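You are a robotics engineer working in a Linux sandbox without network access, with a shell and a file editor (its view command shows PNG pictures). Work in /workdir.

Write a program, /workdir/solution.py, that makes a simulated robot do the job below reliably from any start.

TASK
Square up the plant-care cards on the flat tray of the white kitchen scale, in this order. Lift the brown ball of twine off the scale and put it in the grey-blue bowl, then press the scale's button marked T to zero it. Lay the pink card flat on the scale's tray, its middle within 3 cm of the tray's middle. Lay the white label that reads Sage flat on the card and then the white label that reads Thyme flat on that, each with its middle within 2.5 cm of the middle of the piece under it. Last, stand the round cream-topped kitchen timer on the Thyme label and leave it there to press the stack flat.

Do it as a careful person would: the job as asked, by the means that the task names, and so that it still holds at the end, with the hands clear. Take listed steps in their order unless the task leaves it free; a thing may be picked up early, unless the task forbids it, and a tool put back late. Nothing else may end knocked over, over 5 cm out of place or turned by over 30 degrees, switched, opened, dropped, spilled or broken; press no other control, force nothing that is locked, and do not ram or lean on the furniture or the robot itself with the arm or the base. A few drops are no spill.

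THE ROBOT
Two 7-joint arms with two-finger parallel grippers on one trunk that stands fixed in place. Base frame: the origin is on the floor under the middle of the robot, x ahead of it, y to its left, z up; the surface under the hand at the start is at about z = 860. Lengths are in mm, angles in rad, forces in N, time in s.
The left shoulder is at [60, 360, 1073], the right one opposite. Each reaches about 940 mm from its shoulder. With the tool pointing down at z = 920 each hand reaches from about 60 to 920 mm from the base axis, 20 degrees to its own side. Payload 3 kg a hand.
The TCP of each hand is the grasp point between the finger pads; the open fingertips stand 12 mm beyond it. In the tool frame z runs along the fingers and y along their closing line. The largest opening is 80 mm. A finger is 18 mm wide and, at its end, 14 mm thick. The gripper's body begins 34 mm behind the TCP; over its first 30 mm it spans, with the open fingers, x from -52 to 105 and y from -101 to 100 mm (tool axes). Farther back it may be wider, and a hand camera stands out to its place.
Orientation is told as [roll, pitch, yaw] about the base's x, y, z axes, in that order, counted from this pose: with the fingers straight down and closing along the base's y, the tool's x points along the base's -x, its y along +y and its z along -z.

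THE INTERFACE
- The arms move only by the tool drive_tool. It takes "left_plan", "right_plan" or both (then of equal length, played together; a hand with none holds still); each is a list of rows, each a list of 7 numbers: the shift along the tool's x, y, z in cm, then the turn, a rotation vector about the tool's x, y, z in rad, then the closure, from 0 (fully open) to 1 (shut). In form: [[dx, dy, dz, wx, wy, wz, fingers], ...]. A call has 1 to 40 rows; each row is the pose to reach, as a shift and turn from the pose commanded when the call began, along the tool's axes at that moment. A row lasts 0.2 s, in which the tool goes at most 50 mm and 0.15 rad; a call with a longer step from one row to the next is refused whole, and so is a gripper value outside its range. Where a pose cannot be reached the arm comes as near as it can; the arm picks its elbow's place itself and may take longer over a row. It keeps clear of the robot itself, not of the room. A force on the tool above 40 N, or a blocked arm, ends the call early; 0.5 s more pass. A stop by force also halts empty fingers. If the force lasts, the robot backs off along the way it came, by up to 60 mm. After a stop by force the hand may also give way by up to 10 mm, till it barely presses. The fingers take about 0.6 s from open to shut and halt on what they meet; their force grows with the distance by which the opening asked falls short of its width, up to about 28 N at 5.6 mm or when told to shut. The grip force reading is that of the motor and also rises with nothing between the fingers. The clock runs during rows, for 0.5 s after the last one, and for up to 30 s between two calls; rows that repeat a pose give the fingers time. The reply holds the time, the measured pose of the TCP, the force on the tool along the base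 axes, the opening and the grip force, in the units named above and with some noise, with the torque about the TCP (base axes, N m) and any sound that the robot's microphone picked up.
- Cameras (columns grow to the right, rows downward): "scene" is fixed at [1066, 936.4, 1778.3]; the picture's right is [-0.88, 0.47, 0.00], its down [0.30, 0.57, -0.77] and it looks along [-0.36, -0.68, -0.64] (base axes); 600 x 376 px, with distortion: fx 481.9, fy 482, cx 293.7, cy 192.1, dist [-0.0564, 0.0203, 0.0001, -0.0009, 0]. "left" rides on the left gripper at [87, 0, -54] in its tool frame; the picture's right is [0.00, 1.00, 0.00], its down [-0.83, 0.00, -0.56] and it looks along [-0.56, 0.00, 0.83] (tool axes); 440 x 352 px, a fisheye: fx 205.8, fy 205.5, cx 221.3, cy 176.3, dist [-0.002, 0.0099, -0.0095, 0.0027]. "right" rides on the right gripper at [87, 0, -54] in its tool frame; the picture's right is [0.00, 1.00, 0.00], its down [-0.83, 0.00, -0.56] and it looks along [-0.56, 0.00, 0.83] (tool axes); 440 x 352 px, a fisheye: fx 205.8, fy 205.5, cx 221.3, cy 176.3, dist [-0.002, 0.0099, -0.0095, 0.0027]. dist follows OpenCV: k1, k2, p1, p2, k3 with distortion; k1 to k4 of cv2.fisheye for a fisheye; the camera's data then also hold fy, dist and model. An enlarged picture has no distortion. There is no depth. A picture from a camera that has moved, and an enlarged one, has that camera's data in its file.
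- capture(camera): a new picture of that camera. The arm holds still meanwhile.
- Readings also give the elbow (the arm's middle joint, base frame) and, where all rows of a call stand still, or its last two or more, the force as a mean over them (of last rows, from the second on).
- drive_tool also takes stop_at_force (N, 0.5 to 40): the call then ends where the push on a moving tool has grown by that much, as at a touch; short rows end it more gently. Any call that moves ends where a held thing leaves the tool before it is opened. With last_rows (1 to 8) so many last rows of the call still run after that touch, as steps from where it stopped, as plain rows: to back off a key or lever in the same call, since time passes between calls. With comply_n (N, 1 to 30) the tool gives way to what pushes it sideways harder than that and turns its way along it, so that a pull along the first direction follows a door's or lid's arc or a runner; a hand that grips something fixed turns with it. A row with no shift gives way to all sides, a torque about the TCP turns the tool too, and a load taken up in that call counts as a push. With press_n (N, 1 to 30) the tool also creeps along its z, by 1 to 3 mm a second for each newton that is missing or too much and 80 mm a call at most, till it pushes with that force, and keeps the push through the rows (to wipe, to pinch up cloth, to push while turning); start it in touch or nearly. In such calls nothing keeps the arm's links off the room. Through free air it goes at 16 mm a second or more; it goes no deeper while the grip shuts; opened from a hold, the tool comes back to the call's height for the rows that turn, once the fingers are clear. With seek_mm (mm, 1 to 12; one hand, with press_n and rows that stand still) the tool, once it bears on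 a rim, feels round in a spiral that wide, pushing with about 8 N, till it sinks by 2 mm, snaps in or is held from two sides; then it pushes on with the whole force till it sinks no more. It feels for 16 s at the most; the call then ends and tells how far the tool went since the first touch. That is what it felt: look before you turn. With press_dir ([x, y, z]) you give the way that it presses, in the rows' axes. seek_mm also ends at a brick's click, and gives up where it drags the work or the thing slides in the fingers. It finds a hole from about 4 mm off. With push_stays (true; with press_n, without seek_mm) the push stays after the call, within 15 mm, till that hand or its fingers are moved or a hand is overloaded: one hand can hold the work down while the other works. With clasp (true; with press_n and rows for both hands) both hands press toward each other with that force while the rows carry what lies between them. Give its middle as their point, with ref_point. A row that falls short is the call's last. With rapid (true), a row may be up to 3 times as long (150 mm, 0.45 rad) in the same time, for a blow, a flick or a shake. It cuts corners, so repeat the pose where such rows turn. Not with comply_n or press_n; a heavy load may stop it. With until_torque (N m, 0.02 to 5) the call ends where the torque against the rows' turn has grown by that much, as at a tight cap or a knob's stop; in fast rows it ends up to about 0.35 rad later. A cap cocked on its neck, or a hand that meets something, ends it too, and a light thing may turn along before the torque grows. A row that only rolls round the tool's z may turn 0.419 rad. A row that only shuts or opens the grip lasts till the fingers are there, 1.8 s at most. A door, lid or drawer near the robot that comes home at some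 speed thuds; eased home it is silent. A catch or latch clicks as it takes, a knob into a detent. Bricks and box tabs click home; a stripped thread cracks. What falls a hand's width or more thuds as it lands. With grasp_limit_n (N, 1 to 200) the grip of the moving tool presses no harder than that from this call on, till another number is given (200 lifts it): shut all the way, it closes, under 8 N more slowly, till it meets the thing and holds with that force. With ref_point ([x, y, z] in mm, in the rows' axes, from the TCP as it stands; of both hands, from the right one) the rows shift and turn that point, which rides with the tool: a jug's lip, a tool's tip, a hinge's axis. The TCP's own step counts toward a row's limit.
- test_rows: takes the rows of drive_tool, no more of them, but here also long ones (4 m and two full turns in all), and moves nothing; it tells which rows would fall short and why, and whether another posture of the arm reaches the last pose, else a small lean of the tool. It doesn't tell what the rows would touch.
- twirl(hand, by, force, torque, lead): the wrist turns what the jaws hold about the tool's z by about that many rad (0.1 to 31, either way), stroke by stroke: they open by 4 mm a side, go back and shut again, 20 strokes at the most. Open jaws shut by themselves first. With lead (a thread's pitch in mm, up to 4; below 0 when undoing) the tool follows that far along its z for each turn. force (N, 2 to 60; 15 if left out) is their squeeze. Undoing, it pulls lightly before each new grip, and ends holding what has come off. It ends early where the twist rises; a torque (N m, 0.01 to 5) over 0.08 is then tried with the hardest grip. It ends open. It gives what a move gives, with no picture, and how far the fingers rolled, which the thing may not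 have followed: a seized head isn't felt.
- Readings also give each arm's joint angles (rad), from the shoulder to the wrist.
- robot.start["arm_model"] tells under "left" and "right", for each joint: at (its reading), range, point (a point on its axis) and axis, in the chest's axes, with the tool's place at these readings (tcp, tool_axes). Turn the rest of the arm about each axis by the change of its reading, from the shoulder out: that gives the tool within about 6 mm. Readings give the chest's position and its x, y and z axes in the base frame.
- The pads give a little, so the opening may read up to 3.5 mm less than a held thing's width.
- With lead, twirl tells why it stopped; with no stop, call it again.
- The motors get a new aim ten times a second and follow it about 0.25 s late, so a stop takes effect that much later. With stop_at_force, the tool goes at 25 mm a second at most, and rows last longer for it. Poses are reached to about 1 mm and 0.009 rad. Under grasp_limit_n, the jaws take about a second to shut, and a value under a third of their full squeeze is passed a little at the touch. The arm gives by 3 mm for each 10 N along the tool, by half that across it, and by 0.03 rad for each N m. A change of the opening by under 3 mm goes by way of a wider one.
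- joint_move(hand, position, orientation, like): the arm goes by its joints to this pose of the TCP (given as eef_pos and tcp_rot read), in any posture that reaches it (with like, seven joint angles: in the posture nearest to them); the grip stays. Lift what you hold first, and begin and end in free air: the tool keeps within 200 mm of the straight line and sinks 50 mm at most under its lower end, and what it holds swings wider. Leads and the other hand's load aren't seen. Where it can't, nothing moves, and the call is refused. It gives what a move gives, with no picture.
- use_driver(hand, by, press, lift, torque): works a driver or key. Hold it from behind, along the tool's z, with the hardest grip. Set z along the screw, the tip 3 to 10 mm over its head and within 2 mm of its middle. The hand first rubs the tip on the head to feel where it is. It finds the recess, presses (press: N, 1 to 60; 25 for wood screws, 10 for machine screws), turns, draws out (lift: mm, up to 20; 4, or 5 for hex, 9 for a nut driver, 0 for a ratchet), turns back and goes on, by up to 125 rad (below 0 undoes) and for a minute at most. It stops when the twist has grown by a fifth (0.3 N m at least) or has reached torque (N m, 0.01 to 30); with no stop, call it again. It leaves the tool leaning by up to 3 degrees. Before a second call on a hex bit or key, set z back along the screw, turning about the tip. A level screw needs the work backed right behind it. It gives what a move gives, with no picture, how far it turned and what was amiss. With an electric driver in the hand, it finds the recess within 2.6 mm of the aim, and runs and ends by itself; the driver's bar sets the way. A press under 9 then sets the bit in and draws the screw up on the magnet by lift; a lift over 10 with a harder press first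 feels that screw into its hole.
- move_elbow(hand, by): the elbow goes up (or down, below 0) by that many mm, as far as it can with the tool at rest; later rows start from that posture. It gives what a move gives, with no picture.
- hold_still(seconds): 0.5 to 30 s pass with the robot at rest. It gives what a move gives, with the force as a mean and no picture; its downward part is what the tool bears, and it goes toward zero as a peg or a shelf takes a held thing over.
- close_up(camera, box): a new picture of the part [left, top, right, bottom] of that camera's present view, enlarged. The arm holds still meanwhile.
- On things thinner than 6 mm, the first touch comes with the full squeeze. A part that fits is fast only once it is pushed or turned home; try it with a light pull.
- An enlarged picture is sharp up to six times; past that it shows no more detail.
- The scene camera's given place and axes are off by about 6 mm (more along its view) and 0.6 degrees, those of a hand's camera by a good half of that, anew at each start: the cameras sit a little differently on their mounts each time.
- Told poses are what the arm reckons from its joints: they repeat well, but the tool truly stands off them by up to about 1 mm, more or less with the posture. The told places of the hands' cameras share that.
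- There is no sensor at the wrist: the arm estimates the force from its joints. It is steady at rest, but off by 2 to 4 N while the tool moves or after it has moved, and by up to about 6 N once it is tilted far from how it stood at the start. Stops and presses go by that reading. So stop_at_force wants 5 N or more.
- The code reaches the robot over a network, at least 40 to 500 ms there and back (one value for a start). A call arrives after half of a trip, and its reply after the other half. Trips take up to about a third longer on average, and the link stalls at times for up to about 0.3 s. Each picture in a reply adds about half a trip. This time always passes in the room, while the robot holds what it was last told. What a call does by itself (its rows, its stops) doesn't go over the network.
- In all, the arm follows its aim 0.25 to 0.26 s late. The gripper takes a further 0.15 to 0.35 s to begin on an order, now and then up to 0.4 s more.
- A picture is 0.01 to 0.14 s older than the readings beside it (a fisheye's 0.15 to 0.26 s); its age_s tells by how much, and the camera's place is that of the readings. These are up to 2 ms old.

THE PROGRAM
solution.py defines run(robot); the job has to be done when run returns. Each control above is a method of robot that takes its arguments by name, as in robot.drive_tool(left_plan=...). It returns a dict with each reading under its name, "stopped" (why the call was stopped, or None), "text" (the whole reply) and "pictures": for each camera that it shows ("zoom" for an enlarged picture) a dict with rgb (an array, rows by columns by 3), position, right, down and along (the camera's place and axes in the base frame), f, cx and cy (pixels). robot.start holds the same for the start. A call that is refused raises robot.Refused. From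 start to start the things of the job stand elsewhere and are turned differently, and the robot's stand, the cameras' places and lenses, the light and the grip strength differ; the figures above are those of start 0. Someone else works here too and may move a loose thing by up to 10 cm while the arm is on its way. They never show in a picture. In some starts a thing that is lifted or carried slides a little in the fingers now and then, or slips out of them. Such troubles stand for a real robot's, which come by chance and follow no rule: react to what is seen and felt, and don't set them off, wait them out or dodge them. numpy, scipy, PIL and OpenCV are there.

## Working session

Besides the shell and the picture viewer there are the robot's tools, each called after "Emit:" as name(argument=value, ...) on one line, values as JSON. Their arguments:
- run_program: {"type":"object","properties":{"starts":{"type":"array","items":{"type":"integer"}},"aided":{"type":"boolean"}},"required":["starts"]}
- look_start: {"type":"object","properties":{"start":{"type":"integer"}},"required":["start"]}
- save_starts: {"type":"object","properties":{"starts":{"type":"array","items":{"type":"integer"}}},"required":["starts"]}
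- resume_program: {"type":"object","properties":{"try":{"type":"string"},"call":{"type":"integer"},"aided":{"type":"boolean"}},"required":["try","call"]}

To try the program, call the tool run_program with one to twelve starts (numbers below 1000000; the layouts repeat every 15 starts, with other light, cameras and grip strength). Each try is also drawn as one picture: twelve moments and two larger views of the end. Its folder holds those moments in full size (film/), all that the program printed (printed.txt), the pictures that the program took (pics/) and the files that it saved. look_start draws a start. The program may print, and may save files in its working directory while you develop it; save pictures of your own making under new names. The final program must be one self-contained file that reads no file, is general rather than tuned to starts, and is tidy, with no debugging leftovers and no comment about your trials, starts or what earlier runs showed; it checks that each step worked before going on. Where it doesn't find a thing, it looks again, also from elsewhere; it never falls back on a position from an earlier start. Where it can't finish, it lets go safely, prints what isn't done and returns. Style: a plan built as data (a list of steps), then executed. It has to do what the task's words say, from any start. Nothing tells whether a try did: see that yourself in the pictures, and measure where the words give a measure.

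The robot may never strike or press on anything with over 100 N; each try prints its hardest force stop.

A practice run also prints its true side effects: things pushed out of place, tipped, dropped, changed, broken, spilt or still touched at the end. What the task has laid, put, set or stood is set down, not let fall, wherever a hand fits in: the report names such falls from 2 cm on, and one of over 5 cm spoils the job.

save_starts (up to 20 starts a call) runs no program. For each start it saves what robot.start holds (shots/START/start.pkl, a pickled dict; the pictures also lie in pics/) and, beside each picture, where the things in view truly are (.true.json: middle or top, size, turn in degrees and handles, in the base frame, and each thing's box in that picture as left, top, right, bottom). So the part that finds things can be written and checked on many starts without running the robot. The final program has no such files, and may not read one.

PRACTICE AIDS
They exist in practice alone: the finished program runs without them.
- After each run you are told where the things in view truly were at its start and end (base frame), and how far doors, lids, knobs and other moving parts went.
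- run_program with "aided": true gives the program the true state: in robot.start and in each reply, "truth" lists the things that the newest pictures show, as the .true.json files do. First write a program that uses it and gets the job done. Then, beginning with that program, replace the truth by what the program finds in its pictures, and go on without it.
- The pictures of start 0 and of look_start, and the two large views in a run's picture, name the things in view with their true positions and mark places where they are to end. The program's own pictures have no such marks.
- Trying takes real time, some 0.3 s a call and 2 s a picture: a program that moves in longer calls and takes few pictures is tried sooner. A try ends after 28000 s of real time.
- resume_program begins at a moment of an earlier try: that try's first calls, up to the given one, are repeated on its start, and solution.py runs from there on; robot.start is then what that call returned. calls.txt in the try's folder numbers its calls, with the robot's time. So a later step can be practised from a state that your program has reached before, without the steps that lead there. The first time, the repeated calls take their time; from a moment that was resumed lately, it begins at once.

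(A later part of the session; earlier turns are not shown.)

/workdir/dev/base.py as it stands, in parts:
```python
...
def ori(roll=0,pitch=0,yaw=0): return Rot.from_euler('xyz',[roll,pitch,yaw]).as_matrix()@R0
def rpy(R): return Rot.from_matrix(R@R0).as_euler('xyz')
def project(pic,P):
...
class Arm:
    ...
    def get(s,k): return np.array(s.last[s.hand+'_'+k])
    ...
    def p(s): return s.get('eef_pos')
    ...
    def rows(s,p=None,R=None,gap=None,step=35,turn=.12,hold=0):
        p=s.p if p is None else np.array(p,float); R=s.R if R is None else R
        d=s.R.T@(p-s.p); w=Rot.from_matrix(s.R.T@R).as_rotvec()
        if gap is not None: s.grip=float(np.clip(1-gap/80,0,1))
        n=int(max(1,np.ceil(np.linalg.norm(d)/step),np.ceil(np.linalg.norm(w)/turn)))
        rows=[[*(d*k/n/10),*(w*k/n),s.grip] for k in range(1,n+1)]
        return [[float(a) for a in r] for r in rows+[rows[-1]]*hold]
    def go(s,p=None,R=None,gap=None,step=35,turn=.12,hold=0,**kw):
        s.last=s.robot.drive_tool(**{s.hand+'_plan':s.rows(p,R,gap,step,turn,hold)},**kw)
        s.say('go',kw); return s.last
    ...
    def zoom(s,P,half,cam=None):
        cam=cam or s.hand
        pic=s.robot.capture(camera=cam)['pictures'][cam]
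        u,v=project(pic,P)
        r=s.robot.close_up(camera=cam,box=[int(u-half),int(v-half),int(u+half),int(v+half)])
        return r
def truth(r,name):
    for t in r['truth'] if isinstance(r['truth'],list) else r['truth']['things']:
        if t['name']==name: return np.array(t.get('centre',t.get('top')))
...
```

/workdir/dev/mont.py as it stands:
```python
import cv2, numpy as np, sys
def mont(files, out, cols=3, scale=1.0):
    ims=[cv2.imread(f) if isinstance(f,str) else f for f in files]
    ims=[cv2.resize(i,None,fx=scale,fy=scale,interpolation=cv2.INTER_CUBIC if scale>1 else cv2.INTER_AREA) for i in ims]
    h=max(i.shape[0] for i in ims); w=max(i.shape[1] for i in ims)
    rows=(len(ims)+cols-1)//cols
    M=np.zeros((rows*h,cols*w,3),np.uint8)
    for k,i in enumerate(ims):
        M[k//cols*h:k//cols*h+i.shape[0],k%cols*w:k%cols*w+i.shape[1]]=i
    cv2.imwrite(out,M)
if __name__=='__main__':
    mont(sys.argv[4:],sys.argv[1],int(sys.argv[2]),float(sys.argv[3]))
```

View /workdir/dev/m1.png

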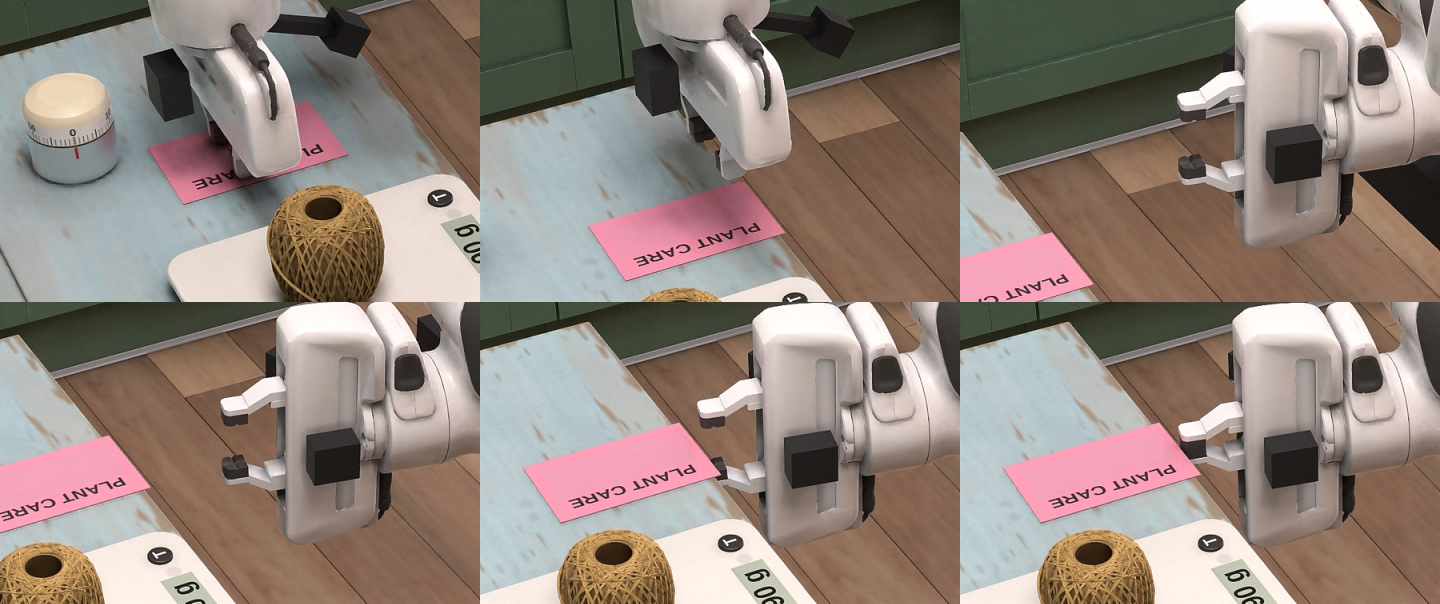

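```bash
cd /workdir; cat > dev/e3.py <<'E'
def tr(robot,name):
    r=robot.capture(camera='scene')
    t=[t for t in r['truth'] if t['name']==name][0]
    return np.array(t['centre']),t['yaw'],t['tilt']
def run(robot):
    L,A=Arm(robot,'left'),Arm(robot,'right')
    A.say=lambda *a:None
    sgn=-1
    for mode,val,step,gap in [('pos',2,6,30),('pos',2,6,30),('pos',4,6,30),('pos',4,15,30),('pos',1,4,30),('pos',2,3,0),('press',6,6,30),('press',10,6,30),('press',4,4,30)]:
        c,yaw,_=tr(robot,'index card')
        A.go([c[0],c[1],890],ori(),gap=gap,hold=2)
        A.go([c[0],c[1],876],ori(),hold=2)
        f0=A.get('mean force')
        if mode=='pos':
            A.go([c[0],c[1],873.3-val],ori(),step=1,hold=2); f1=A.get('mean force'); z=A.p[2]
            n=int(60/step); rows=[[-sgn*6*k/n,0,0,0,0,0,A.grip] for k in range(1,n+1)]
            A.last=robot.drive_tool(right_plan=rows+rows[-1:]*2)
        else:
            A.last=robot.drive_tool(right_plan=[[0,0,0,0,0,0,A.grip]]*8,press_n=val); f1=A.get('mean force'); z=A.p[2]
            n=int(60/step); rows=[[-sgn*6*k/n,0,0,0,0,0,A.grip] for k in range(1,n+1)]
            A.last=robot.drive_tool(right_plan=rows[:1]*0+[[0,0,0,0,0,0,A.grip]]*6+rows+rows[-1:]*2,press_n=val)
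        f2=A.get('mean force'); p=A.p
        A.last=robot.drive_tool(right_plan=[[0,0,-.5,0,0,0,A.grip],[0,0,-2,0,0,0,A.grip]]+[[0,0,-2,0,0,0,A.grip]]*2)
        c2,yaw2,_=tr(robot,'index card')
        print(mode,val,step,gap,'card moved',c2-c,yaw2-yaw,'tool',(p-c).round(1),'z',z,'f',f0,f1,f2,A.last['stopped'])
        sgn=-sgn
E
cat dev/base.py dev/e3.py > solution.py
```

```text
(no output)
```

Emit:
run_program(starts=[0], aided=true)

```text
start 0: the program crashed; ended at 21 s after 12 calls; force stops 1, the hardest at 40 N; side effects: card is still touched; picture: runs/004_start0/film.png
truly, at the start (base frame, mm): ball of twine middle [710.0, -60.0, 913.0], turned -90.0 degrees; soaking bowl middle [805.0, 149.0, 890.0], turned -165.0 degrees; kitchen scale tare button middle [604.0, -115.0, 879.0], slid to -0.0 (shut 0.0, open 2.0); index card middle [695.0, -253.0, 861.0], turned 0.0 degrees; kitchen scale pan top [708.0, -60.0, 878.0], turned -90.0 degrees; sage plant label middle [605.0, 100.0, 861.0], turned 0.0 degrees; thyme plant label middle [691.0, 334.0, 861.0], turned 0.0 degrees; kitchen timer middle [809.0, -301.0, 877.0], turned 170.0 degrees; kitchen scale middle [690.0, -60.0, 869.0], turned -90.0 degrees; dial middle [809.0, -301.0, 908.0], turned to 0.0 degrees (shut 0.0, open 355.0); mini pumpkin middle [911.0, -360.0, 893.0], turned -166.0 degrees; mini pumpkin middle [960.0, -190.0, 893.0], turned -27.0 degrees
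truly, at the end (base frame, mm): ball of twine middle [710.0, -60.0, 913.0], turned -90.0 degrees; soaking bowl middle [805.0, 149.0, 890.0], turned -165.0 degrees; kitchen scale tare button middle [604.0, -115.0, 879.0], slid to -0.0 (shut 0.0, open 2.0); index card middle [661.0, -254.0, 861.0], turned -4.0 degrees; kitchen scale pan top [708.0, -60.0, 878.0], turned -90.0 degrees; sage plant label middle [605.0, 100.0, 861.0], turned 0.0 degrees; thyme plant label middle [691.0, 334.0, 861.0], turned 0.0 degrees; kitchen timer middle [809.0, -301.0, 877.0], turned 170.0 degrees; dial middle [809.0, -301.0, 908.0], turned to 0.0 degrees (shut 0.0, open 355.0); kitchen scale middle [690.0, -60.0, 869.0], turned -90.0 degrees; mini pumpkin middle [911.0, -360.0, 893.0], turned -166.0 degrees; mini pumpkin middle [960.0, -190.0, 893.0], turned -27.0 degrees; mini pumpkin middle [1030.0, -309.0, 892.0], turned -125.0 degrees
truly, parts that move: kitchen scale tare button slides from 0 (shut) to 2 (open) mm: -0 at the start, -0 to -0 on the way, -0 at the end; dial turns from 0 (shut) to 355 (open) degrees: 0 at the start, 0 to 0 on the way, 0 at the end
pos 2 6 30 card moved [-43.  -1.   0.] -4.0 tool [-60.3   0.6  12.2] z 873.4 f [-0.45  0.17  1.05] [-2.26  0.09  4.37] [1.06 0.31 5.93] None
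Traceback (most recent call last):
  File "solution.py", line 94, in run
    f2=A.get('mean force'); p=A.p
  File "solution.py", line 23, in get
    def get(s,k): return np.array(s.last[s.hand+'_'+k])
                                  ~~~~~~^^^^^^^^^^^^^^
KeyError: 'right_mean force'
```

```bash
cd /workdir; cat runs/004_start0/calls.txt; cat > dev/e3.py <<'E'
def tr(robot,name):
    r=robot.capture(camera='scene')
    t=[t for t in r['truth'] if t['name']==name][0]
    return np.array(t['centre']),t['yaw'],t['tilt']
def run(robot):
    L,A=Arm(robot,'left'),Arm(robot,'right')
    A.say=lambda *a:None
    for mode,val,step,gap,sgn in [('press',6,6,30,-1),('press',6,6,30,1),('press',10,6,30,-1),('press',10,6,30,1),('press',4,3,30,-1),('press',4,3,30,1),('pos',1,3,30,-1),('pos',1,3,30,1),('pos',3,3,30,-1),('pos',3,3,30,1),('press',6,3,0,-1),('press',6,3,0,1)]:
        c,yaw,_=tr(robot,'index card')
        A.go([c[0],c[1],890],ori(),gap=gap,hold=2)
        A.go([c[0],c[1],876],ori(),hold=2)
        f0=A.get('mean force')
        n=int(48/step); rows=[[-sgn*4.8*k/n,0,0,0,0,0,A.grip] for k in range(1,n+1)]
        if mode=='pos':
            A.go([c[0],c[1],873.3-val],ori(),step=1,hold=2); f1=A.get('mean force'); z=A.p[2]
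            A.last=robot.drive_tool(right_plan=rows+rows[-1:]*2)
        else:
            A.last=robot.drive_tool(right_plan=[[0,0,0,0,0,0,A.grip]]*8,press_n=val); f1=A.get('wrist_force'); z=A.p[2]
            A.last=robot.drive_tool(right_plan=rows[:1]*0+[[0,0,0,0,0,0,A.grip]]*6+rows+rows[-1:]*2,press_n=val)
        f2=A.get('wrist_force'); p=A.p; st=A.last['stopped']; rot=A.get('tcp_rot')
        A.last=robot.drive_tool(right_plan=[[0,0,-.5,0,0,0,A.grip],[0,0,-2,0,0,0,A.grip]]+[[0,0,-2,0,0,0,A.grip]]*2)
        c2,yaw2,_=tr(robot,'index card')
        print(mode,val,step,gap,'card moved',c2-c,yaw2-yaw,'tool',(p-c).round(1),rot,'z',z,'f',f0,f1,f2,st)
E
cat dev/base.py dev/e3.py > solution.py
```

```text
1 0.2 s capture
2 3.4 s drive_tool
3 4.9 s drive_tool
4 7.3 s drive_tool
5 10.6 s drive_tool
6 12.4 s drive_tool
7 12.9 s capture
8 13.5 s capture
9 15.2 s drive_tool
10 16.9 s drive_tool
11 19.2 s drive_tool
12 21.0 s drive_tool
```

Emit:
run_program(starts=[0], aided=true)

```text
start 0: the program ran to its end; ended at 158 s after 84 calls; force stops 3, the hardest at 40 N; side effects: card on the floor; card was dropped, not set down; index card was let fall 85 cm into its place; picture: runs/005_start0/film.png
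truly, at the start (base frame, mm): ball of twine middle [710.0, -60.0, 913.0], turned -90.0 degrees; soaking bowl middle [805.0, 149.0, 890.0], turned -165.0 degrees; kitchen scale tare button middle [604.0, -115.0, 879.0], slid to -0.0 (shut 0.0, open 2.0); index card middle [695.0, -253.0, 861.0], turned 0.0 degrees; kitchen scale pan top [708.0, -60.0, 878.0], turned -90.0 degrees; sage plant label middle [605.0, 100.0, 861.0], turned 0.0 degrees; thyme plant label middle [691.0, 334.0, 861.0], turned 0.0 degrees; kitchen timer middle [809.0, -301.0, 877.0], turned 170.0 degrees; kitchen scale middle [690.0, -60.0, 869.0], turned -90.0 degrees; dial middle [809.0, -301.0, 908.0], turned to 0.0 degrees (shut 0.0, open 355.0); mini pumpkin middle [911.0, -360.0, 893.0], turned -166.0 degrees; mini pumpkin middle [960.0, -190.0, 893.0], turned -27.0 degrees
truly, at the end (base frame, mm): ball of twine middle [710.0, -60.0, 913.0], turned -90.0 degrees; soaking bowl middle [805.0, 149.0, 890.0], turned -165.0 degrees; kitchen scale tare button middle [604.0, -115.0, 879.0], slid to -0.0 (shut 0.0, open 2.0); index card middle [421.0, -295.0, 1.0], turned 30.0 degrees; kitchen scale pan top [708.0, -60.0, 878.0], turned -90.0 degrees; sage plant label middle [605.0, 100.0, 861.0], turned 0.0 degrees; thyme plant label middle [691.0, 334.0, 861.0], turned 0.0 degrees; kitchen timer middle [809.0, -301.0, 877.0], turned 170.0 degrees; kitchen scale middle [690.0, -60.0, 869.0], turned -90.0 degrees; dial middle [809.0, -301.0, 908.0], turned to 0.0 degrees (shut 0.0, open 355.0); mini pumpkin middle [911.0, -360.0, 893.0], turned -166.0 degrees
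truly, parts that move: kitchen scale tare button slides from 0 (shut) to 2 (open) mm: -0 at the start, -0 to -0 on the way, -0 at the end; dial turns from 0 (shut) to 355 (open) degrees: 0 at the start, 0 to 0 on the way, 0 at the end
press 6 6 30 card moved [-30.   0.   0.] 0.0 tool [-46.8  -0.2  12.3] [ 0.    -0.003  0.   ] z 873.3 f [-0.49 -0.16  0.71] [-2.7 -1.5  7.1] [ 1.9 -1.6  5.2] None
press 6 6 30 card moved [7. 0. 0.] -1.0 tool [20.3  0.5 12.4] [ 0.    -0.002  0.   ] z 873.3 f [-0.85  0.16  1.18] [-1.4 -0.3  6. ] [-0.7  0.6  1.5] stopped in row 11 (right hand): the force on the tool passed its limit at 40 N (the readings are from after the stop); the commanded pose is now the measured one
press 10 6 30 card moved [-34.  -1.   0.] 0.0 tool [-45.8  -0.6  12.3] [ 0.    -0.005  0.   ] z 873.1 f [-0.22 -0.57  0.42] [-3.3 -1.6 10.4] [ 4.1  0.7 10.9] None
press 10 6 30 card moved [8. 1. 0.] 0.0 tool [11.5  0.6 12.3] [0.    0.002 0.   ] z 873.2 f [-0.67 -0.68  0.34] [-1.3 -1.6  9.2] [-0.2  1.   2. ] stopped in row 10 (right hand): the force on the tool passed its limit at 40 N (the readings are from after the stop); the commanded pose is now the measured one
press 4 3 30 card moved [-28.   0.   0.] 0.0 tool [-48.    0.   12.5] [0. 0. 0.] z 873.3 f [-0.53 -0.03  0.34] [-0.5  0.2  3.6] [ 1.2 -0.9  5.1] None
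press 4 3 30 card moved [19.  0.  0.] 1.0 tool [48.8  0.  12.4] [0.    0.    0.002] z 873.2 f [ 0.25 -0.2   0.2 ] [-0.9 -1.   4.3] [-1.2  0.3  3.8] None
pos 1 3 30 card moved [-27.   1.   0.] 0.0 tool [-47.9   0.2  12.3] [ 0.    -0.002  0.   ] z 873.4 f [0.35 1.04 1.5 ] [-0.67  0.62  2.65] [ 1.3 -1.2  3.9] None
pos 1 3 30 card moved [19.  0.  0.] 0.0 tool [47.6  0.  12.3] [0.    0.    0.002] z 873.3 f [-1.18  0.66  0.47] [-2.02  1.13  2.31] [-1.3  0.7  4.6] None
pos 3 3 30 card moved [-35.   1.   0.] 0.0 tool [-47.1   0.8  12.3] [ 0.    -0.004  0.   ] z 873.2 f [0.45 0.17 0.71] [-0.17 -1.16  6.88] [ 2.6 -0.1  5.7] None
pos 3 3 30 card moved [2. 0. 0.] 0.0 tool [ 3.  -0.2 12.4] [ 0.     0.    -0.002] z 873.3 f [ 0.58 -0.87  0.19] [-2.67 -0.28  8.13] [-1.3 -0.9  1.2] stopped in row 3 (right hand): the force on the tool passed its limit at 40 N (the readings are from after the stop); the commanded pose is now the measured one
press 6 3 0 card moved [-175.  -44. -860.] 30.0 tool [-47.4  -0.3   3.3] [ 0.     0.    -0.002] z 873.4 f [ 0.25 -0.38  0.01] [-3.  -2.2  6.4] [-1.4  1.3 -1. ] None
press 6 3 0 card moved [0. 0. 0.] 0.0 tool [ 4.810e+01 -7.000e-01  8.248e+02] [ 0.002 -0.002 -0.002] z 861.6 f [-0.02 -0.4   0.89] [ 0.  -0.6  0.6] [ 0.5 -0.5  1.3] None
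```

```bash
cd /workdir; cat > dev/e3.py <<'E'
def tr(robot,name):
    r=robot.capture(camera='scene')
    t=[t for t in r['truth'] if t['name']==name][0]
    return np.array(t['centre']),t['yaw'],t['tilt']
def run(robot):
    L,A=Arm(robot,'left'),Arm(robot,'right')
    A.say=lambda *a:None
    for val,step,gap,sgn,pitch in [(.7,4,30,-1,0),(.7,4,30,1,0),(-.3,4,30,-1,0),(-.3,4,30,1,0),(-.7,4,30,-1,0),(-.7,4,30,1,0),(.7,8,30,-1,0),(.7,8,30,1,0),(1.5,4,30,-1,0),(1.5,4,30,1,0),(.7,4,30,1,-.2),(.7,4,30,-1,-.2),]:
        c,yaw,_=tr(robot,'index card')
        x=c[0]-sgn*(63.5+9+8)
        if sgn<0 and x>735:
            x=c[0]; print('top'); 
        R=ori(0,pitch,0); zt=860+12.3*np.cos(pitch)+9*abs(np.sin(pitch))
        A.go([A.p[0],A.p[1],max(A.p[2],900)],R,gap=gap)
        A.go([x,c[1],895],R,gap=gap,hold=2)
        A.go([x,c[1],877],R,hold=2)
        f0=A.get('mean force')
        A.go([x,c[1],zt-val],R,step=1,hold=2); f1=A.get('mean force'); z=A.p[2]
        n=int(40/step); d=R.T@[sgn*4,0,0]; rows=[[*map(float,d*k/n),0,0,0,A.grip] for k in range(1,n+1)]
        A.last=robot.drive_tool(right_plan=rows+rows[-1:]*2)
        f2=A.get('wrist_force'); p=A.p; st=A.last['stopped']; rot=A.get('tcp_rot')
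        A.go(A.p+[-sgn*3,0,20],R,step=8)
        c2,yaw2,_=tr(robot,'index card')
        print(val,step,gap,pitch,'card moved',c2-c,yaw2-yaw,'tool-card',(p-c2).round(1),'z',z,p[2],'f',f0,f1,f2,st and st[:70])
E
cat dev/base.py dev/e3.py > solution.py
```

```text
(no output)
```

Emit:
run_program(starts=[0], aided=true)

```text
start 0: the program ran to its end; ended at 152 s after 96 calls; force stops 4, the hardest at 40 N; side effects: none; picture: runs/006_start0/film.png
truly, at the start (base frame, mm): ball of twine middle [710.0, -60.0, 913.0], turned -90.0 degrees; soaking bowl middle [805.0, 149.0, 890.0], turned -165.0 degrees; kitchen scale tare button middle [604.0, -115.0, 879.0], slid to -0.0 (shut 0.0, open 2.0); index card middle [695.0, -253.0, 861.0], turned 0.0 degrees; kitchen scale pan top [708.0, -60.0, 878.0], turned -90.0 degrees; sage plant label middle [605.0, 100.0, 861.0], turned 0.0 degrees; thyme plant label middle [691.0, 334.0, 861.0], turned 0.0 degrees; kitchen timer middle [809.0, -301.0, 877.0], turned 170.0 degrees; kitchen scale middle [690.0, -60.0, 869.0], turned -90.0 degrees; dial middle [809.0, -301.0, 908.0], turned to 0.0 degrees (shut 0.0, open 355.0); mini pumpkin middle [911.0, -360.0, 893.0], turned -166.0 degrees; mini pumpkin middle [960.0, -190.0, 893.0], turned -27.0 degrees
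truly, at the end (base frame, mm): ball of twine middle [710.0, -60.0, 913.0], turned -90.0 degrees; soaking bowl middle [805.0, 149.0, 890.0], turned -165.0 degrees; kitchen scale tare button middle [604.0, -115.0, 879.0], slid to -0.0 (shut 0.0, open 2.0); index card middle [659.0, -248.0, 861.0], turned 0.0 degrees; kitchen scale pan top [708.0, -60.0, 878.0], turned -90.0 degrees; sage plant label middle [605.0, 100.0, 861.0], turned 0.0 degrees; thyme plant label middle [691.0, 334.0, 861.0], turned 0.0 degrees; kitchen timer middle [811.0, -302.0, 877.0], turned 169.0 degrees; dial middle [811.0, -302.0, 908.0], turned to 0.0 degrees (shut 0.0, open 355.0); kitchen scale middle [690.0, -60.0, 869.0], turned -90.0 degrees; mini pumpkin middle [911.0, -360.0, 893.0], turned -166.0 degrees; mini pumpkin middle [960.0, -190.0, 893.0], turned -27.0 degrees; mini pumpkin middle [1030.0, -309.0, 892.0], turned -125.0 degrees
truly, parts that move: kitchen scale tare button slides from 0 (shut) to 2 (open) mm: -0 at the start, -0 to -0 on the way, -0 at the end; dial turns from 0 (shut) to 355 (open) degrees: 0 at the start, 0 to 0 on the way, 0 at the end
top
0.7 4 30 0 card moved [-25.   0.   0.] 0.0 tool-card [-13.9  -0.1  12.3] z 873.4 873.3 f [0.13 0.26 1.18] [-2.94  0.08  5.15] [2.3 0.6 6.3] None
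0.7 4 30 0 card moved [4. 0. 0.] 0.0 tool-card [-72.4   0.1  11.3] z 872.2 872.3 f [ 0.41  1.2  -0.23] [-1.12 -0.49  4.04] [-1.7 -1.8  2.6] stopped in row 5 (right hand): the force on the tool passed its limit 
top
-0.3 4 30 0 card moved [-15.   0.   0.] -1.0 tool-card [-24.4   0.2  12.1] z 873.3 873.1 f [0.56 0.47 0.68] [-0.14 -0.27  2.54] [ 2.7 -1.5  3. ] None
-0.3 4 30 0 card moved [32.  1.  0.] 1.0 tool-card [-73.   -0.5  11.5] z 872.3 872.5 f [ 0.35  0.67 -0.03] [0.88 0.77 1.33] [-1.2  0.4  2.1] None
top
-0.7 4 30 0 card moved [-1. -1.  0.] 0.0 tool-card [-39.2   0.5  12.4] z 873.2 873.4 f [-0.25  0.68  0.44] [-0.71  0.7   0.44] [ 0.3 -0.7  0.7] None
-0.7 4 30 0 card moved [32.  3.  0.] -1.0 tool-card [-72.5  -3.2  11.8] z 873.1 872.8 f [-1.26 -0.62  1.88] [-1.6   0.11 -0.04] [-0.8  0.4 -0.7] None
top
0.7 8 30 0 card moved [-15.   1.   0.] 0.0 tool-card [-24.6  -1.   12.1] z 873.4 873.1 f [-0.64 -0.09  0.79] [-0.63 -0.83  3.55] [2.6 1.3 4.2] None
0.7 8 30 0 card moved [3. 0. 0.] 1.0 tool-card [-72.1   0.3  11.4] z 872.4 872.4 f [-0.41 -0.53  0.16] [-1.01  1.09  2.95] [-0.7 -1.   1. ] stopped in row 3 (right hand): the force on the tool passed its limit 
top
1.5 4 30 0 card moved [-24.   1.   0.] 0.0 tool-card [-15.3  -0.5  12.4] z 873.5 873.4 f [0.23 0.35 1.16] [-2.39  0.76  5.35] [2.1 1.2 4.7] None
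1.5 4 30 0 card moved [0. 0. 0.] 0.0 tool-card [-78.3   0.   11.3] z 872.3 872.3 f [-0.43  0.37  0.25] [-0.44  0.71  3.98] [ 0.1  0.7 -0.1] stopped in row 3 (right hand): the force on the tool passed its limit 
0.7 4 30 -0.2 card moved [0. 0. 0.] 0.0 tool-card [-70.1   0.3  12.7] z 873.8 873.7 f [ 0.3  -1.01  1.48] [ 0.21 -0.21  2.1 ] [-0.8  0.5  2. ] stopped in row 5 (right hand): the force on the tool passed its limit 
top
0.7 4 30 -0.2 card moved [-27.   0.   0.] 0.0 tool-card [-13.1  -0.1  13.9] z 874.7 874.9 f [0.72 1.03 0.35] [-0.81  0.72  4.95] [ 2.1 -0.4  5.1] None
```

```bash
cd /workdir; grep -m1 -A0 "stopped in row" runs/003_start0/printed.txt | cut -c100-500; cat > dev/e4.py <<'E'
def horiz(yaw,side,tilt=0):
    z=np.array([np.cos(yaw)*np.cos(tilt),np.sin(yaw)*np.cos(tilt),-np.sin(tilt)]); x=side*np.array([-np.sin(yaw),np.cos(yaw),0]); return np.c_[x,np.cross(z,x),z]
def tr(robot,name,A=None):
    r=robot.capture(camera=A.hand if A else 'scene')
    ts=[t for t in r['truth'] if t['name']==name]
    if not ts: print('  no',name); return None
    t=ts[0]; print('   T',name,t.get('centre'),t.get('yaw'),t.get('tilt'))
    return np.array(t.get('centre',t.get('top')))
def show(robot,A):
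    u,v=project(robot.start['pictures']['scene'],A.p)
    robot.close_up(camera='scene',box=[int(u-50),int(v-35),int(u+50),int(v+35)])
def touch(A,depth=10,f=5):
    A.go(A.p-[0,0,depth],step=1,stop_at_force=f); print('touch',A.p,A.get('wrist_force'),(A.last['stopped'] or '')[:20]); return A.p[2]
def run(robot):
    L,A=Arm(robot,'left'),Arm(robot,'right')
    A.say=L.say=lambda *a:None
    S=robot.start
    b=truth(S,'ball of twine'); bowl=truth(S,'soaking bowl'); pan=truth(S,'kitchen scale pan'); btn=truth(S,'kitchen scale tare button')
    A.go([550,-350,1100])
    L.go([b[0],b[1],1000],ori(),hold=2); L.go([b[0],b[1],1000],ori(),hold=2); print(L.p,L.get('joint angles'))
    L.go([b[0],b[1],920],ori(),step=8,hold=2); tr(robot,'ball of twine')
    L.go(gap=0,hold=3); print('ball',L.get('finger_gap'),L.get('finger_force')); tr(robot,'ball of twine'); show(robot,L); robot.capture(camera='left')
    L.go([b[0],b[1],975],ori(),step=15); L.go([bowl[0]-15,bowl[1],975],ori(),step=25); L.go([bowl[0]-15,bowl[1],915],ori(),step=15,hold=1)
    touch(L,20); tr(robot,'ball of twine'); L.go(gap=80,hold=2); L.go(L.p+[0,0,90],step=15); tr(robot,'ball of twine')
    L.go([550,300,1050])
    A.go([btn[0],btn[1],950],ori(),gap=0); A.go([btn[0],btn[1],898],ori(),hold=2); touch(A,12,8); print(A.last['text'][-300:])
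    A.go(A.p+[0,0,60],step=15); A.zoom(btn+[0,45,0],45)
    A.go([pan[0]-60,pan[1],897],ori(),gap=30,hold=2); zt=touch(A,12); A.go(A.p+[0,0,60],step=15)
    edge=570
    for k in range(4):
        c=tr(robot,'index card'); need=c[0]-(edge+23)
        if need<4: break
        s=need if k==0 else need/.75
        x=c[0]+(10 if k==0 else 40)
        A.go([x,c[1],930],ori(),gap=30); A.go([x,c[1],877],ori(),hold=2); A.go([x,c[1],871],ori(),step=1,hold=1)
        A.go(A.p-[s,0,0],step=6,hold=1); A.go(A.p+[0,0,60],step=10)
    c=tr(robot,'index card')
    A.go([520,c[1],1000],ori(),gap=30)
    R=horiz(-.3,-1)
    A.last=robot.joint_move(hand='right',position=[490,c[1]+20,950],orientation=list(rpy(R)),like=[1.0,.55,-.45,2.55,-2.3,1.33,1.6])
    A.go([495,c[1]+15,860.5],R,hold=2); A.go([550,c[1],860.5],R,step=10,hold=2); show(robot,A)
    A.go(gap=0,hold=3); print('pinch',A.get('finger_gap'),A.get('finger_force'),A.p); tr(robot,'index card');show(robot,A); robot.capture(camera='right')
    A.go([550,c[1],888],R,step=8,hold=1); tr(robot,'index card')
    A.go([558,pan[1]+6,888],R,step=15,hold=1); tr(robot,'index card');show(robot,A); robot.capture(camera='right')
    A.go([558,pan[1]+6,879.5],R,step=3,hold=2); print(A.get('mean force')); tr(robot,'index card')
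    A.go(gap=8,hold=3); tr(robot,'index card');show(robot,A)
    A.go(A.p-R[:,2]*50,R,step=8); A.go(A.p+[0,0,100],R); c=tr(robot,'index card')
    A.last=robot.joint_move(hand='right',position=[520,c[1],980],orientation=[0,0,0],like=S['right_joint angles'])
    x=c[0]-63.5-9-8
    A.go([x,c[1],zt+10],ori(),gap=30,hold=2); A.go([x,c[1],zt+.5],ori(),step=3,hold=2)
    while x<pan[0]-72.5-.1:
        x=min(x+25,pan[0]-72.5); A.go([x,c[1],zt+.5],ori(),step=4,hold=1,stop_at_force=6); print('push',A.p,A.get('wrist_force'),A.last['stopped'])
    A.go(A.p+[-5,0,50],step=10); c=tr(robot,'index card'); A.go([550,-350,1050])
    for i,n in enumerate(['sage plant label','thyme plant label']):
        l=truth(S,n); g=l+[-21,33.5,0]
        L.go([g[0],g[1],960],ori(),gap=54); L.go([g[0],g[1],877],ori(),hold=2); z=touch(L); L.go(L.p+[0,0,3]); L.go([g[0],g[1],z+.3],ori(),step=2,hold=1)
        L.go(gap=0,hold=3,grasp_limit_n=[8,200][i]); print('label',L.get('finger_gap'),L.get('finger_force')); tr(robot,n); show(robot,L); robot.capture(camera='left')
        L.go(L.p+[0,0,70],step=10); tr(robot,n)
        R=ori(0,0,np.pi/2); t=c+[-33.5,-21,0]
        L.go([t[0],t[1],930],R,step=20,hold=1); print(L.p,L.get('tcp_rot'),L.get('joint angles'));  tr(robot,n)
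        L.go([t[0],t[1],zt+6+2*i],R,step=10,hold=1); touch(L); tr(robot,n); L.go(gap=48,hold=2); L.go(L.p+[0,0,80],step=10); tr(robot,n); show(robot,L)
    L.go([550,300,1050],ori())
    t=truth(S,'kitchen timer')
    A.go([t[0],t[1],980],ori(),gap=80); A.go([t[0],t[1],890],ori(),step=10,hold=2); show(robot,A); robot.capture(camera='right')
    A.go(gap=0,hold=3); print('timer',A.get('finger_gap'),A.get('finger_force')); tr(robot,'kitchen timer')
    A.go(A.p+[0,0,45],step=10); A.go([c[0]-12,c[1],935],step=20,hold=1); A.go([c[0]-12,c[1],917],step=5,hold=1); touch(A); A.go(gap=80,hold=2); A.go(A.p+[0,0,80],step=10); A.go([550,-350,1050]); show(robot,A)
E
cat dev/base.py dev/e4.py > solution.py
```

```text
] gap 29.9 0.1 stopped in row 6 (right hand): the force on the tool changed by as much as was asked; the commanded pose now lies on the row's line, as far along as the tool got
```

Emit:
run_program(starts=[0], aided=true)

```text
start 0: the program ran to its end; ended at 242 s after 130 calls; force stops 0; side effects: none; picture: runs/007_start0/film.png
truly, at the start (base frame, mm): ball of twine middle [710.0, -60.0, 913.0], turned -90.0 degrees; soaking bowl middle [805.0, 149.0, 890.0], turned -165.0 degrees; kitchen scale tare button middle [604.0, -115.0, 879.0], slid to -0.0 (shut 0.0, open 2.0); index card middle [695.0, -253.0, 861.0], turned 0.0 degrees; kitchen scale pan top [708.0, -60.0, 878.0], turned -90.0 degrees; sage plant label middle [605.0, 100.0, 861.0], turned 0.0 degrees; thyme plant label middle [691.0, 334.0, 861.0], turned 0.0 degrees; kitchen timer middle [809.0, -301.0, 877.0], turned 170.0 degrees; kitchen scale middle [690.0, -60.0, 869.0], turned -90.0 degrees; dial middle [809.0, -301.0, 908.0], turned to 0.0 degrees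 (shut 0.0, open 355.0); mini pumpkin middle [911.0, -360.0, 893.0], turned -166.0 degrees; mini pumpkin middle [960.0, -190.0, 893.0], turned -27.0 degrees
truly, at the end (base frame, mm): ball of twine middle [790.0, 149.0, 899.0], turned -90.0 degrees; soaking bowl middle [805.0, 149.0, 890.0], turned -165.0 degrees; kitchen scale tare button middle [604.0, -115.0, 879.0], slid to -0.0 (shut 0.0, open 2.0); index card middle [668.0, -52.0, 879.0], turned 1.0 degrees; kitchen scale pan top [708.0, -60.0, 878.0], turned -90.0 degrees; sage plant label middle [669.0, -52.0, 880.0], turned 90.0 degrees; thyme plant label middle [669.0, -51.0, 882.0], turned 90.0 degrees; kitchen timer middle [656.0, -53.0, 900.0], turned 170.0 degrees; dial middle [656.0, -53.0, 931.0], turned to 0.0 degrees (shut 0.0, open 355.0); kitchen scale middle [690.0, -60.0, 869.0], turned -90.0 degrees; mini pumpkin middle [911.0, -360.0, 893.0], turned -166.0 degrees
truly, parts that move: kitchen scale tare button slides from 0 (shut) to 2 (open) mm: -0 at the start, -0 to 1.4 on the way, -0 at the end; dial turns from 0 (shut) to 355 (open) degrees: 0 at the start, 0 to 0 on the way, 0 at the end; wire vine sprig turns from 0 (shut) to 80 (open) degrees: 0 at the start, 0 to 0 on the way, 0 at the end; wire vine sprig turns from 0 (shut) to 80 (open) degrees: 0 at the start, 0 to 0 on the way, 0 at the end; wire vine sprig turns from 0 (shut) to 80 (open) degrees: 0 at the start, 0 to 0 on the way, 0 at the end; wire vine sprig turns from 0 (shut) to 80 (open) degrees: 0 at the start, 0 to 0 on the way, 0 at the end; wire vine sprig turns from 0 (shut) to 80 (open) degrees: 0 at the start, 0 to 0 on the way, 0 at the end
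0.0, 0.0001], [0.0, 1.0, 0.0], [-0.0001, 0.0, 1.0]]
heard: click
stopped in row 11 (right hand): the force on the tool changed by as much as was asked; the commanded pose now lies on the row's line, as far along as the tool got
touch [649.  -60.1 890.2] [-0.3 -0.3  1.9] stopped in row 11 (r
   T index card [695.0, -253.0, 861.0] 0.0 0
   T index card [627.0, -252.0, 861.0] 1.0 0
   T index card [591.0, -250.0, 860.0] -3.0 0
   T index card [591.0, -250.0, 860.0] -3.0 0
pinch 0.9 28.2 [ 549.8 -250.   860.4]
   T index card [591.0, -250.0, 861.0] -3.0 0
   T index card [592.0, -250.0, 887.0] -3.0 1
   T index card [598.0, -54.0, 887.0] -3.0 2
[1.82 0.94 1.03]
   T index card [600.0, -55.0, 880.0] -3.0 1
   T index card [600.0, -55.0, 878.0] -3.0 0
   T index card [600.0, -55.0, 878.0] -3.0 0
push [544.3 -55.2 890.7] [-0.8  0.8  1.5] None
push [570.3 -54.5 891.3] [-1.2 -0.5  0.2] None
push [593.6 -55.9 891. ] [-1.4  0.3  0.5] stopped in row 8 (right hand): the force on the tool changed by as much as was asked; the commanded pose now lies on the row's line, as far along as the tool got
push [619.2 -54.1 891.4] [0.7 0.  2. ] None
push [624.9 -55.6 891.4] [-1.1  0.4  0. ] stopped in row 3 (right hand): the force on the tool changed by as much as was asked; the commanded pose now lies on the row's line, as far along as the tool got
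   T index card [668.0, -52.0, 879.0] 1.0 0
touch [583.  133.1 872.3] [ 0.9 -0.9  1.5] stopped in row 8 (le
label 37.4 7.3
   T sage plant label [605.0, 100.0, 861.0] 0.0 0
   T sage plant label [606.0, 99.0, 930.0] 0.0 0
[633.4 -72.7 931.1] [0.002 0.002 1.56 ] [ 0.915  0.7   -0.353  1.45   0.265  1.038  2.065]
   T sage plant label [667.0, -52.0, 920.0] 90.0 0
touch [635.2 -73.1 891.3] [ 0.8 -0.4  1.4] stopped in row 9 (le
   T sage plant label [669.0, -52.0, 880.0] 90.0 0
   T sage plant label [669.0, -52.0, 880.0] 90.0 0
touch [670.2 367.8 872.2] [-1.3 -0.6  1.5] stopped in row 8 (le
label 36.9 27.7
   T thyme plant label [691.0, 335.0, 861.0] 0.0 0
   T thyme plant label [691.0, 334.0, 931.0] 0.0 0
[633.6 -73.  928.4] [ 0.002 -0.003  1.564] [ 0.969  0.721 -0.424  1.445  0.318  1.047  2.044]
   T thyme plant label [667.0, -51.0, 917.0] 90.0 0
touch [634.8 -73.2 893.3] [ 0.5 -0.8  2.4] stopped in row 9 (le
   T thyme plant label [669.0, -51.0, 882.0] 90.0 0
   T thyme plant label [669.0, -51.0, 882.0] 90.0 0
timer 61.0 27.9
   T kitchen timer [809.0, -301.0, 877.0] 170.0 0
touch [656.2 -53.  912.4] [0.1 0.3 0.9] stopped in row 8 (ri
```

```bash
cd /workdir; head -14 runs/007_start0/printed.txt | cut -c1-160; ls runs/007_start0/pics/*zoom.png | wc -l;  python3 dev/mont.py dev/m1.png 4 0.7 $(ls runs/007_start0/pics/*zoom.png)
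```

```text
[ 710.4  -60.2 1000. ] [ 0.44   0.876  0.25   0.939 -0.195  1.346  0.646]
   T ball of twine [710.0, -60.0, 913.0] -90.0 0
ball 73.1 27.8
   T ball of twine [709.0, -60.0, 914.0] -90.0 0
touch [790.6 149.3 906.1] [-1.   0.5  1. ] stopped in row 13 (l
   T ball of twine [790.0, 149.0, 899.0] -90.0 0
   T ball of twine [790.0, 149.0, 899.0] -90.0 0
touch [ 603.9 -113.8  891.4] [ 0.3 -0.9  2.3] stopped in row 11 (r
 [1.745, -4.712]
chest position: [-0.1, -0.1, 1072.8]
chest axes: [[1.0, 0.0, 0.0001], [0.0, 1.0, 0.0], [-0.0001, 0.0, 1.0]]
heard: click
stopped in row 11 (right hand): the force on the tool changed by as much as was asked; the commanded pose now lies on the row's line, as far along as the tool g
touch [649.  -60.1 890.2] [-0.3 -0.3  1.9] stopped in row 11 (r
12
```

View /workdir/dev/m1.png

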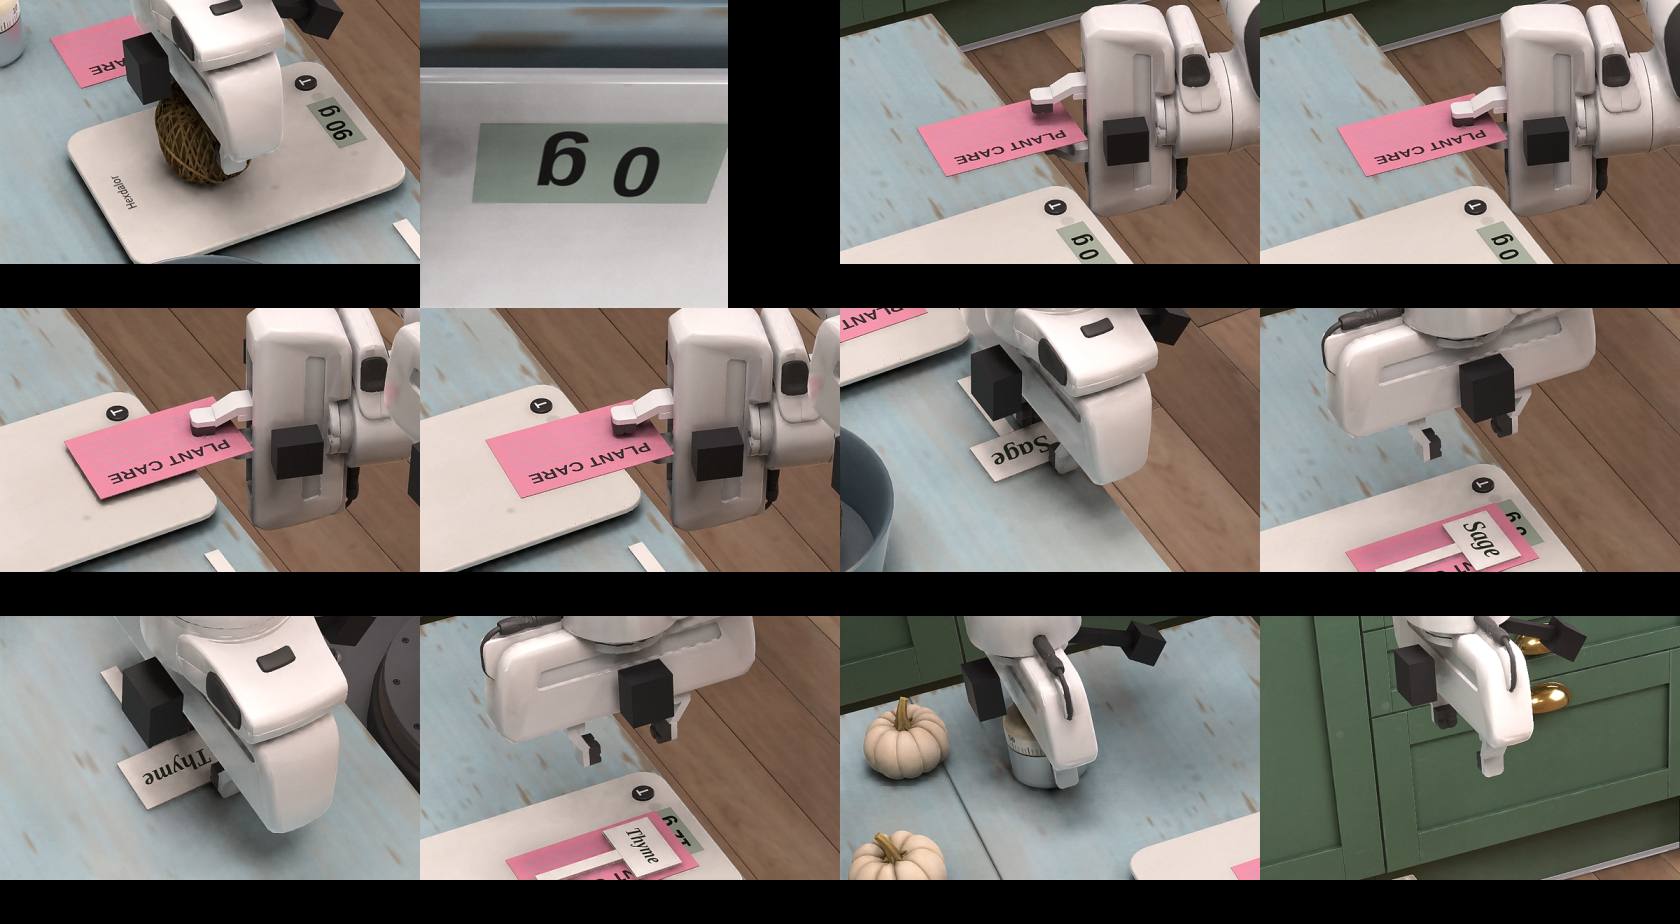

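```bash
cd /workdir; grep -n joint_move runs/007_start0/calls.txt; cat > dev/e5.py <<'E'
def tr(robot,name):
    r=robot.capture(camera='scene')
    t=[t for t in r['truth'] if t['name']==name][0]
    return np.array(t['centre']),t['yaw'],t['tilt']
def run(robot):
    L,A=Arm(robot,'left'),Arm(robot,'right')
    A.say=lambda *a:None
    for mode,val,step,pitch in [('pos',1,4,.25),('pos',2,4,.25),('pos',1,8,.25),('press',4,4,.25),('pos',1,4,.15),('pos',2,4,.15),('pos',2,4,.35),('press',4,4,.15)]:
      for sgn in (-1,1):
        c,yaw,_=tr(robot,'index card')
        x=c[0]-sgn*(63.5+9+10)
        if sgn<0: x=c[0]+40
        R=ori(0,pitch if sgn>0 else 0,0); zt=860+12.3*np.cos(pitch)+9*abs(np.sin(pitch)) if sgn>0 else 873.3
        A.go([A.p[0],A.p[1],max(A.p[2],900)],R,gap=30)
        A.go([x,c[1],895],R,hold=2)
        A.go([x,c[1],878],R,hold=2)
        f0=A.get('mean force')
        D=55 if sgn>0 else (c[0]-660)/.68
        if sgn<0: val_=3
        else: val_=val
        A.go([x,c[1],zt-val_],R,step=1,hold=2); f1=A.get('mean force'); z=A.p[2]
        n=max(1,int(D/step)); d=R.T@[sgn*D/10,0,0]; rows=[[*map(float,d*k/n),0,0,0,A.grip] for k in range(1,n+1)]
        A.last=robot.drive_tool(right_plan=rows+rows[-1:]*2,**(dict(press_n=val,press_dir=list(R.T@[0,0,-1])) if mode=='press' and sgn>0 else {}))
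        f2=A.get('wrist_force'); p=A.p; st=A.last['stopped']; rot=A.get('tcp_rot')
        A.go(A.p+[-sgn*3,0,20],R,step=8)
        c2,yaw2,_=tr(robot,'index card')
        if sgn>0: print(mode,val,step,pitch,'card moved',c2-c,yaw2-yaw,'tool-card',(p-c2).round(1),'z',round(zt,1),z,p[2],'f',f0,f1,f2,st and st[:70])
E
cat dev/base.py dev/e5.py > solution.py
```

```text
43:43 85.1 s joint_move
65:65 117.0 s joint_move
```

Emit:
run_program(starts=[0], aided=true)

```text
start 0: the program ran to its end; ended at 227 s after 128 calls; force stops 2, the hardest at 40 N; side effects: none; picture: runs/008_start0/film.png
truly, at the start (base frame, mm): ball of twine middle [710.0, -60.0, 913.0], turned -90.0 degrees; soaking bowl middle [805.0, 149.0, 890.0], turned -165.0 degrees; kitchen scale tare button middle [604.0, -115.0, 879.0], slid to -0.0 (shut 0.0, open 2.0); index card middle [695.0, -253.0, 861.0], turned 0.0 degrees; kitchen scale pan top [708.0, -60.0, 878.0], turned -90.0 degrees; sage plant label middle [605.0, 100.0, 861.0], turned 0.0 degrees; thyme plant label middle [691.0, 334.0, 861.0], turned 0.0 degrees; kitchen timer middle [809.0, -301.0, 877.0], turned 170.0 degrees; kitchen scale middle [690.0, -60.0, 869.0], turned -90.0 degrees; dial middle [809.0, -301.0, 908.0], turned to 0.0 degrees (shut 0.0, open 355.0); mini pumpkin middle [911.0, -360.0, 893.0], turned -166.0 degrees; mini pumpkin middle [960.0, -190.0, 893.0], turned -27.0 degrees
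truly, at the end (base frame, mm): ball of twine middle [710.0, -60.0, 913.0], turned -90.0 degrees; soaking bowl middle [805.0, 149.0, 890.0], turned -165.0 degrees; kitchen scale tare button middle [604.0, -115.0, 879.0], slid to -0.0 (shut 0.0, open 2.0); index card middle [699.0, -247.0, 861.0], turned 0.0 degrees; kitchen scale pan top [708.0, -60.0, 878.0], turned -90.0 degrees; sage plant label middle [605.0, 100.0, 861.0], turned 0.0 degrees; thyme plant label middle [691.0, 334.0, 861.0], turned 0.0 degrees; kitchen timer middle [809.0, -301.0, 877.0], turned 170.0 degrees; dial middle [809.0, -301.0, 908.0], turned to 0.0 degrees (shut 0.0, open 355.0); kitchen scale middle [690.0, -60.0, 869.0], turned -90.0 degrees; mini pumpkin middle [911.0, -360.0, 893.0], turned -166.0 degrees; mini pumpkin middle [960.0, -190.0, 893.0], turned -27.0 degrees; mini pumpkin middle [1030.0, -309.0, 892.0], turned -125.0 degrees
truly, parts that move: kitchen scale tare button slides from 0 (shut) to 2 (open) mm: -0 at the start, -0 to -0 on the way, -0 at the end; dial turns from 0 (shut) to 355 (open) degrees: 0 at the start, 0 to 0 on the way, 0 at the end
pos 1 4 0.25 card moved [42.  0.  0.] 1.0 tool-card [-69.6   0.1  13.1] z 874.1 874.0 874.1 f [ 0.58 -0.47  1.03] [-1.25 -0.04  4.53] [-3.1  0.2  4.9] None
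pos 2 4 0.25 card moved [41.  0.  0.] 0.0 tool-card [-69.2   0.9  13.1] z 874.1 874.1 874.1 f [-0.03 -0.82  1.06] [-2.1  -0.9   5.42] [-6.3  0.1  8.3] None
pos 1 8 0.25 card moved [43.  0.  0.] 0.0 tool-card [-69.8   0.5  13. ] z 874.1 874.2 874.0 f [-0.06 -0.86  0.67] [-0.02  0.52  3.93] [ 0.1 -0.2  3.9] None
press 4 4 0.25 card moved [41.  0.  0.] 0.0 tool-card [-69.1   0.2  13.1] z 874.1 873.9 874.1 f [ 0.11 -0.35 -0.24] [-3.73 -0.89 11.15] [-3.3 -0.7  5.2] None
pos 1 4 0.15 card moved [0. 0. 0.] 0.0 tool-card [-80.9   0.4  12.5] z 873.5 873.6 873.5 f [ 0.22 -0.08  0.48] [-2.16 -0.49  2.3 ] [-1.4 -0.1  1.5] stopped in row 2 (right hand): the force on the tool passed its limit 
pos 2 4 0.15 card moved [1. 0. 0.] 0.0 tool-card [-72.1  -0.6  12.7] z 873.5 873.3 873.7 f [-0.32 -0.8   0.14] [-2.43 -0.35  5.  ] [-0.5  0.   0.5] stopped in row 4 (right hand): the force on the tool passed its limit 
pos 2 4 0.35 card moved [41.  2.  0.] 2.0 tool-card [-68.   -2.1  13.8] z 874.6 874.5 874.8 f [ 0.9  -0.44 -0.02] [-0.54 -0.28  5.19] [-1.  -1.9  5.6] None
press 4 4 0.15 card moved [43.  1.  0.] 1.0 tool-card [-70.7  -0.7  12.5] z 873.5 873.5 873.5 f [ 0.12 -0.52 -0.02] [-3.68  1.48  9.93] [-2.1  0.2  5.2] None
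```

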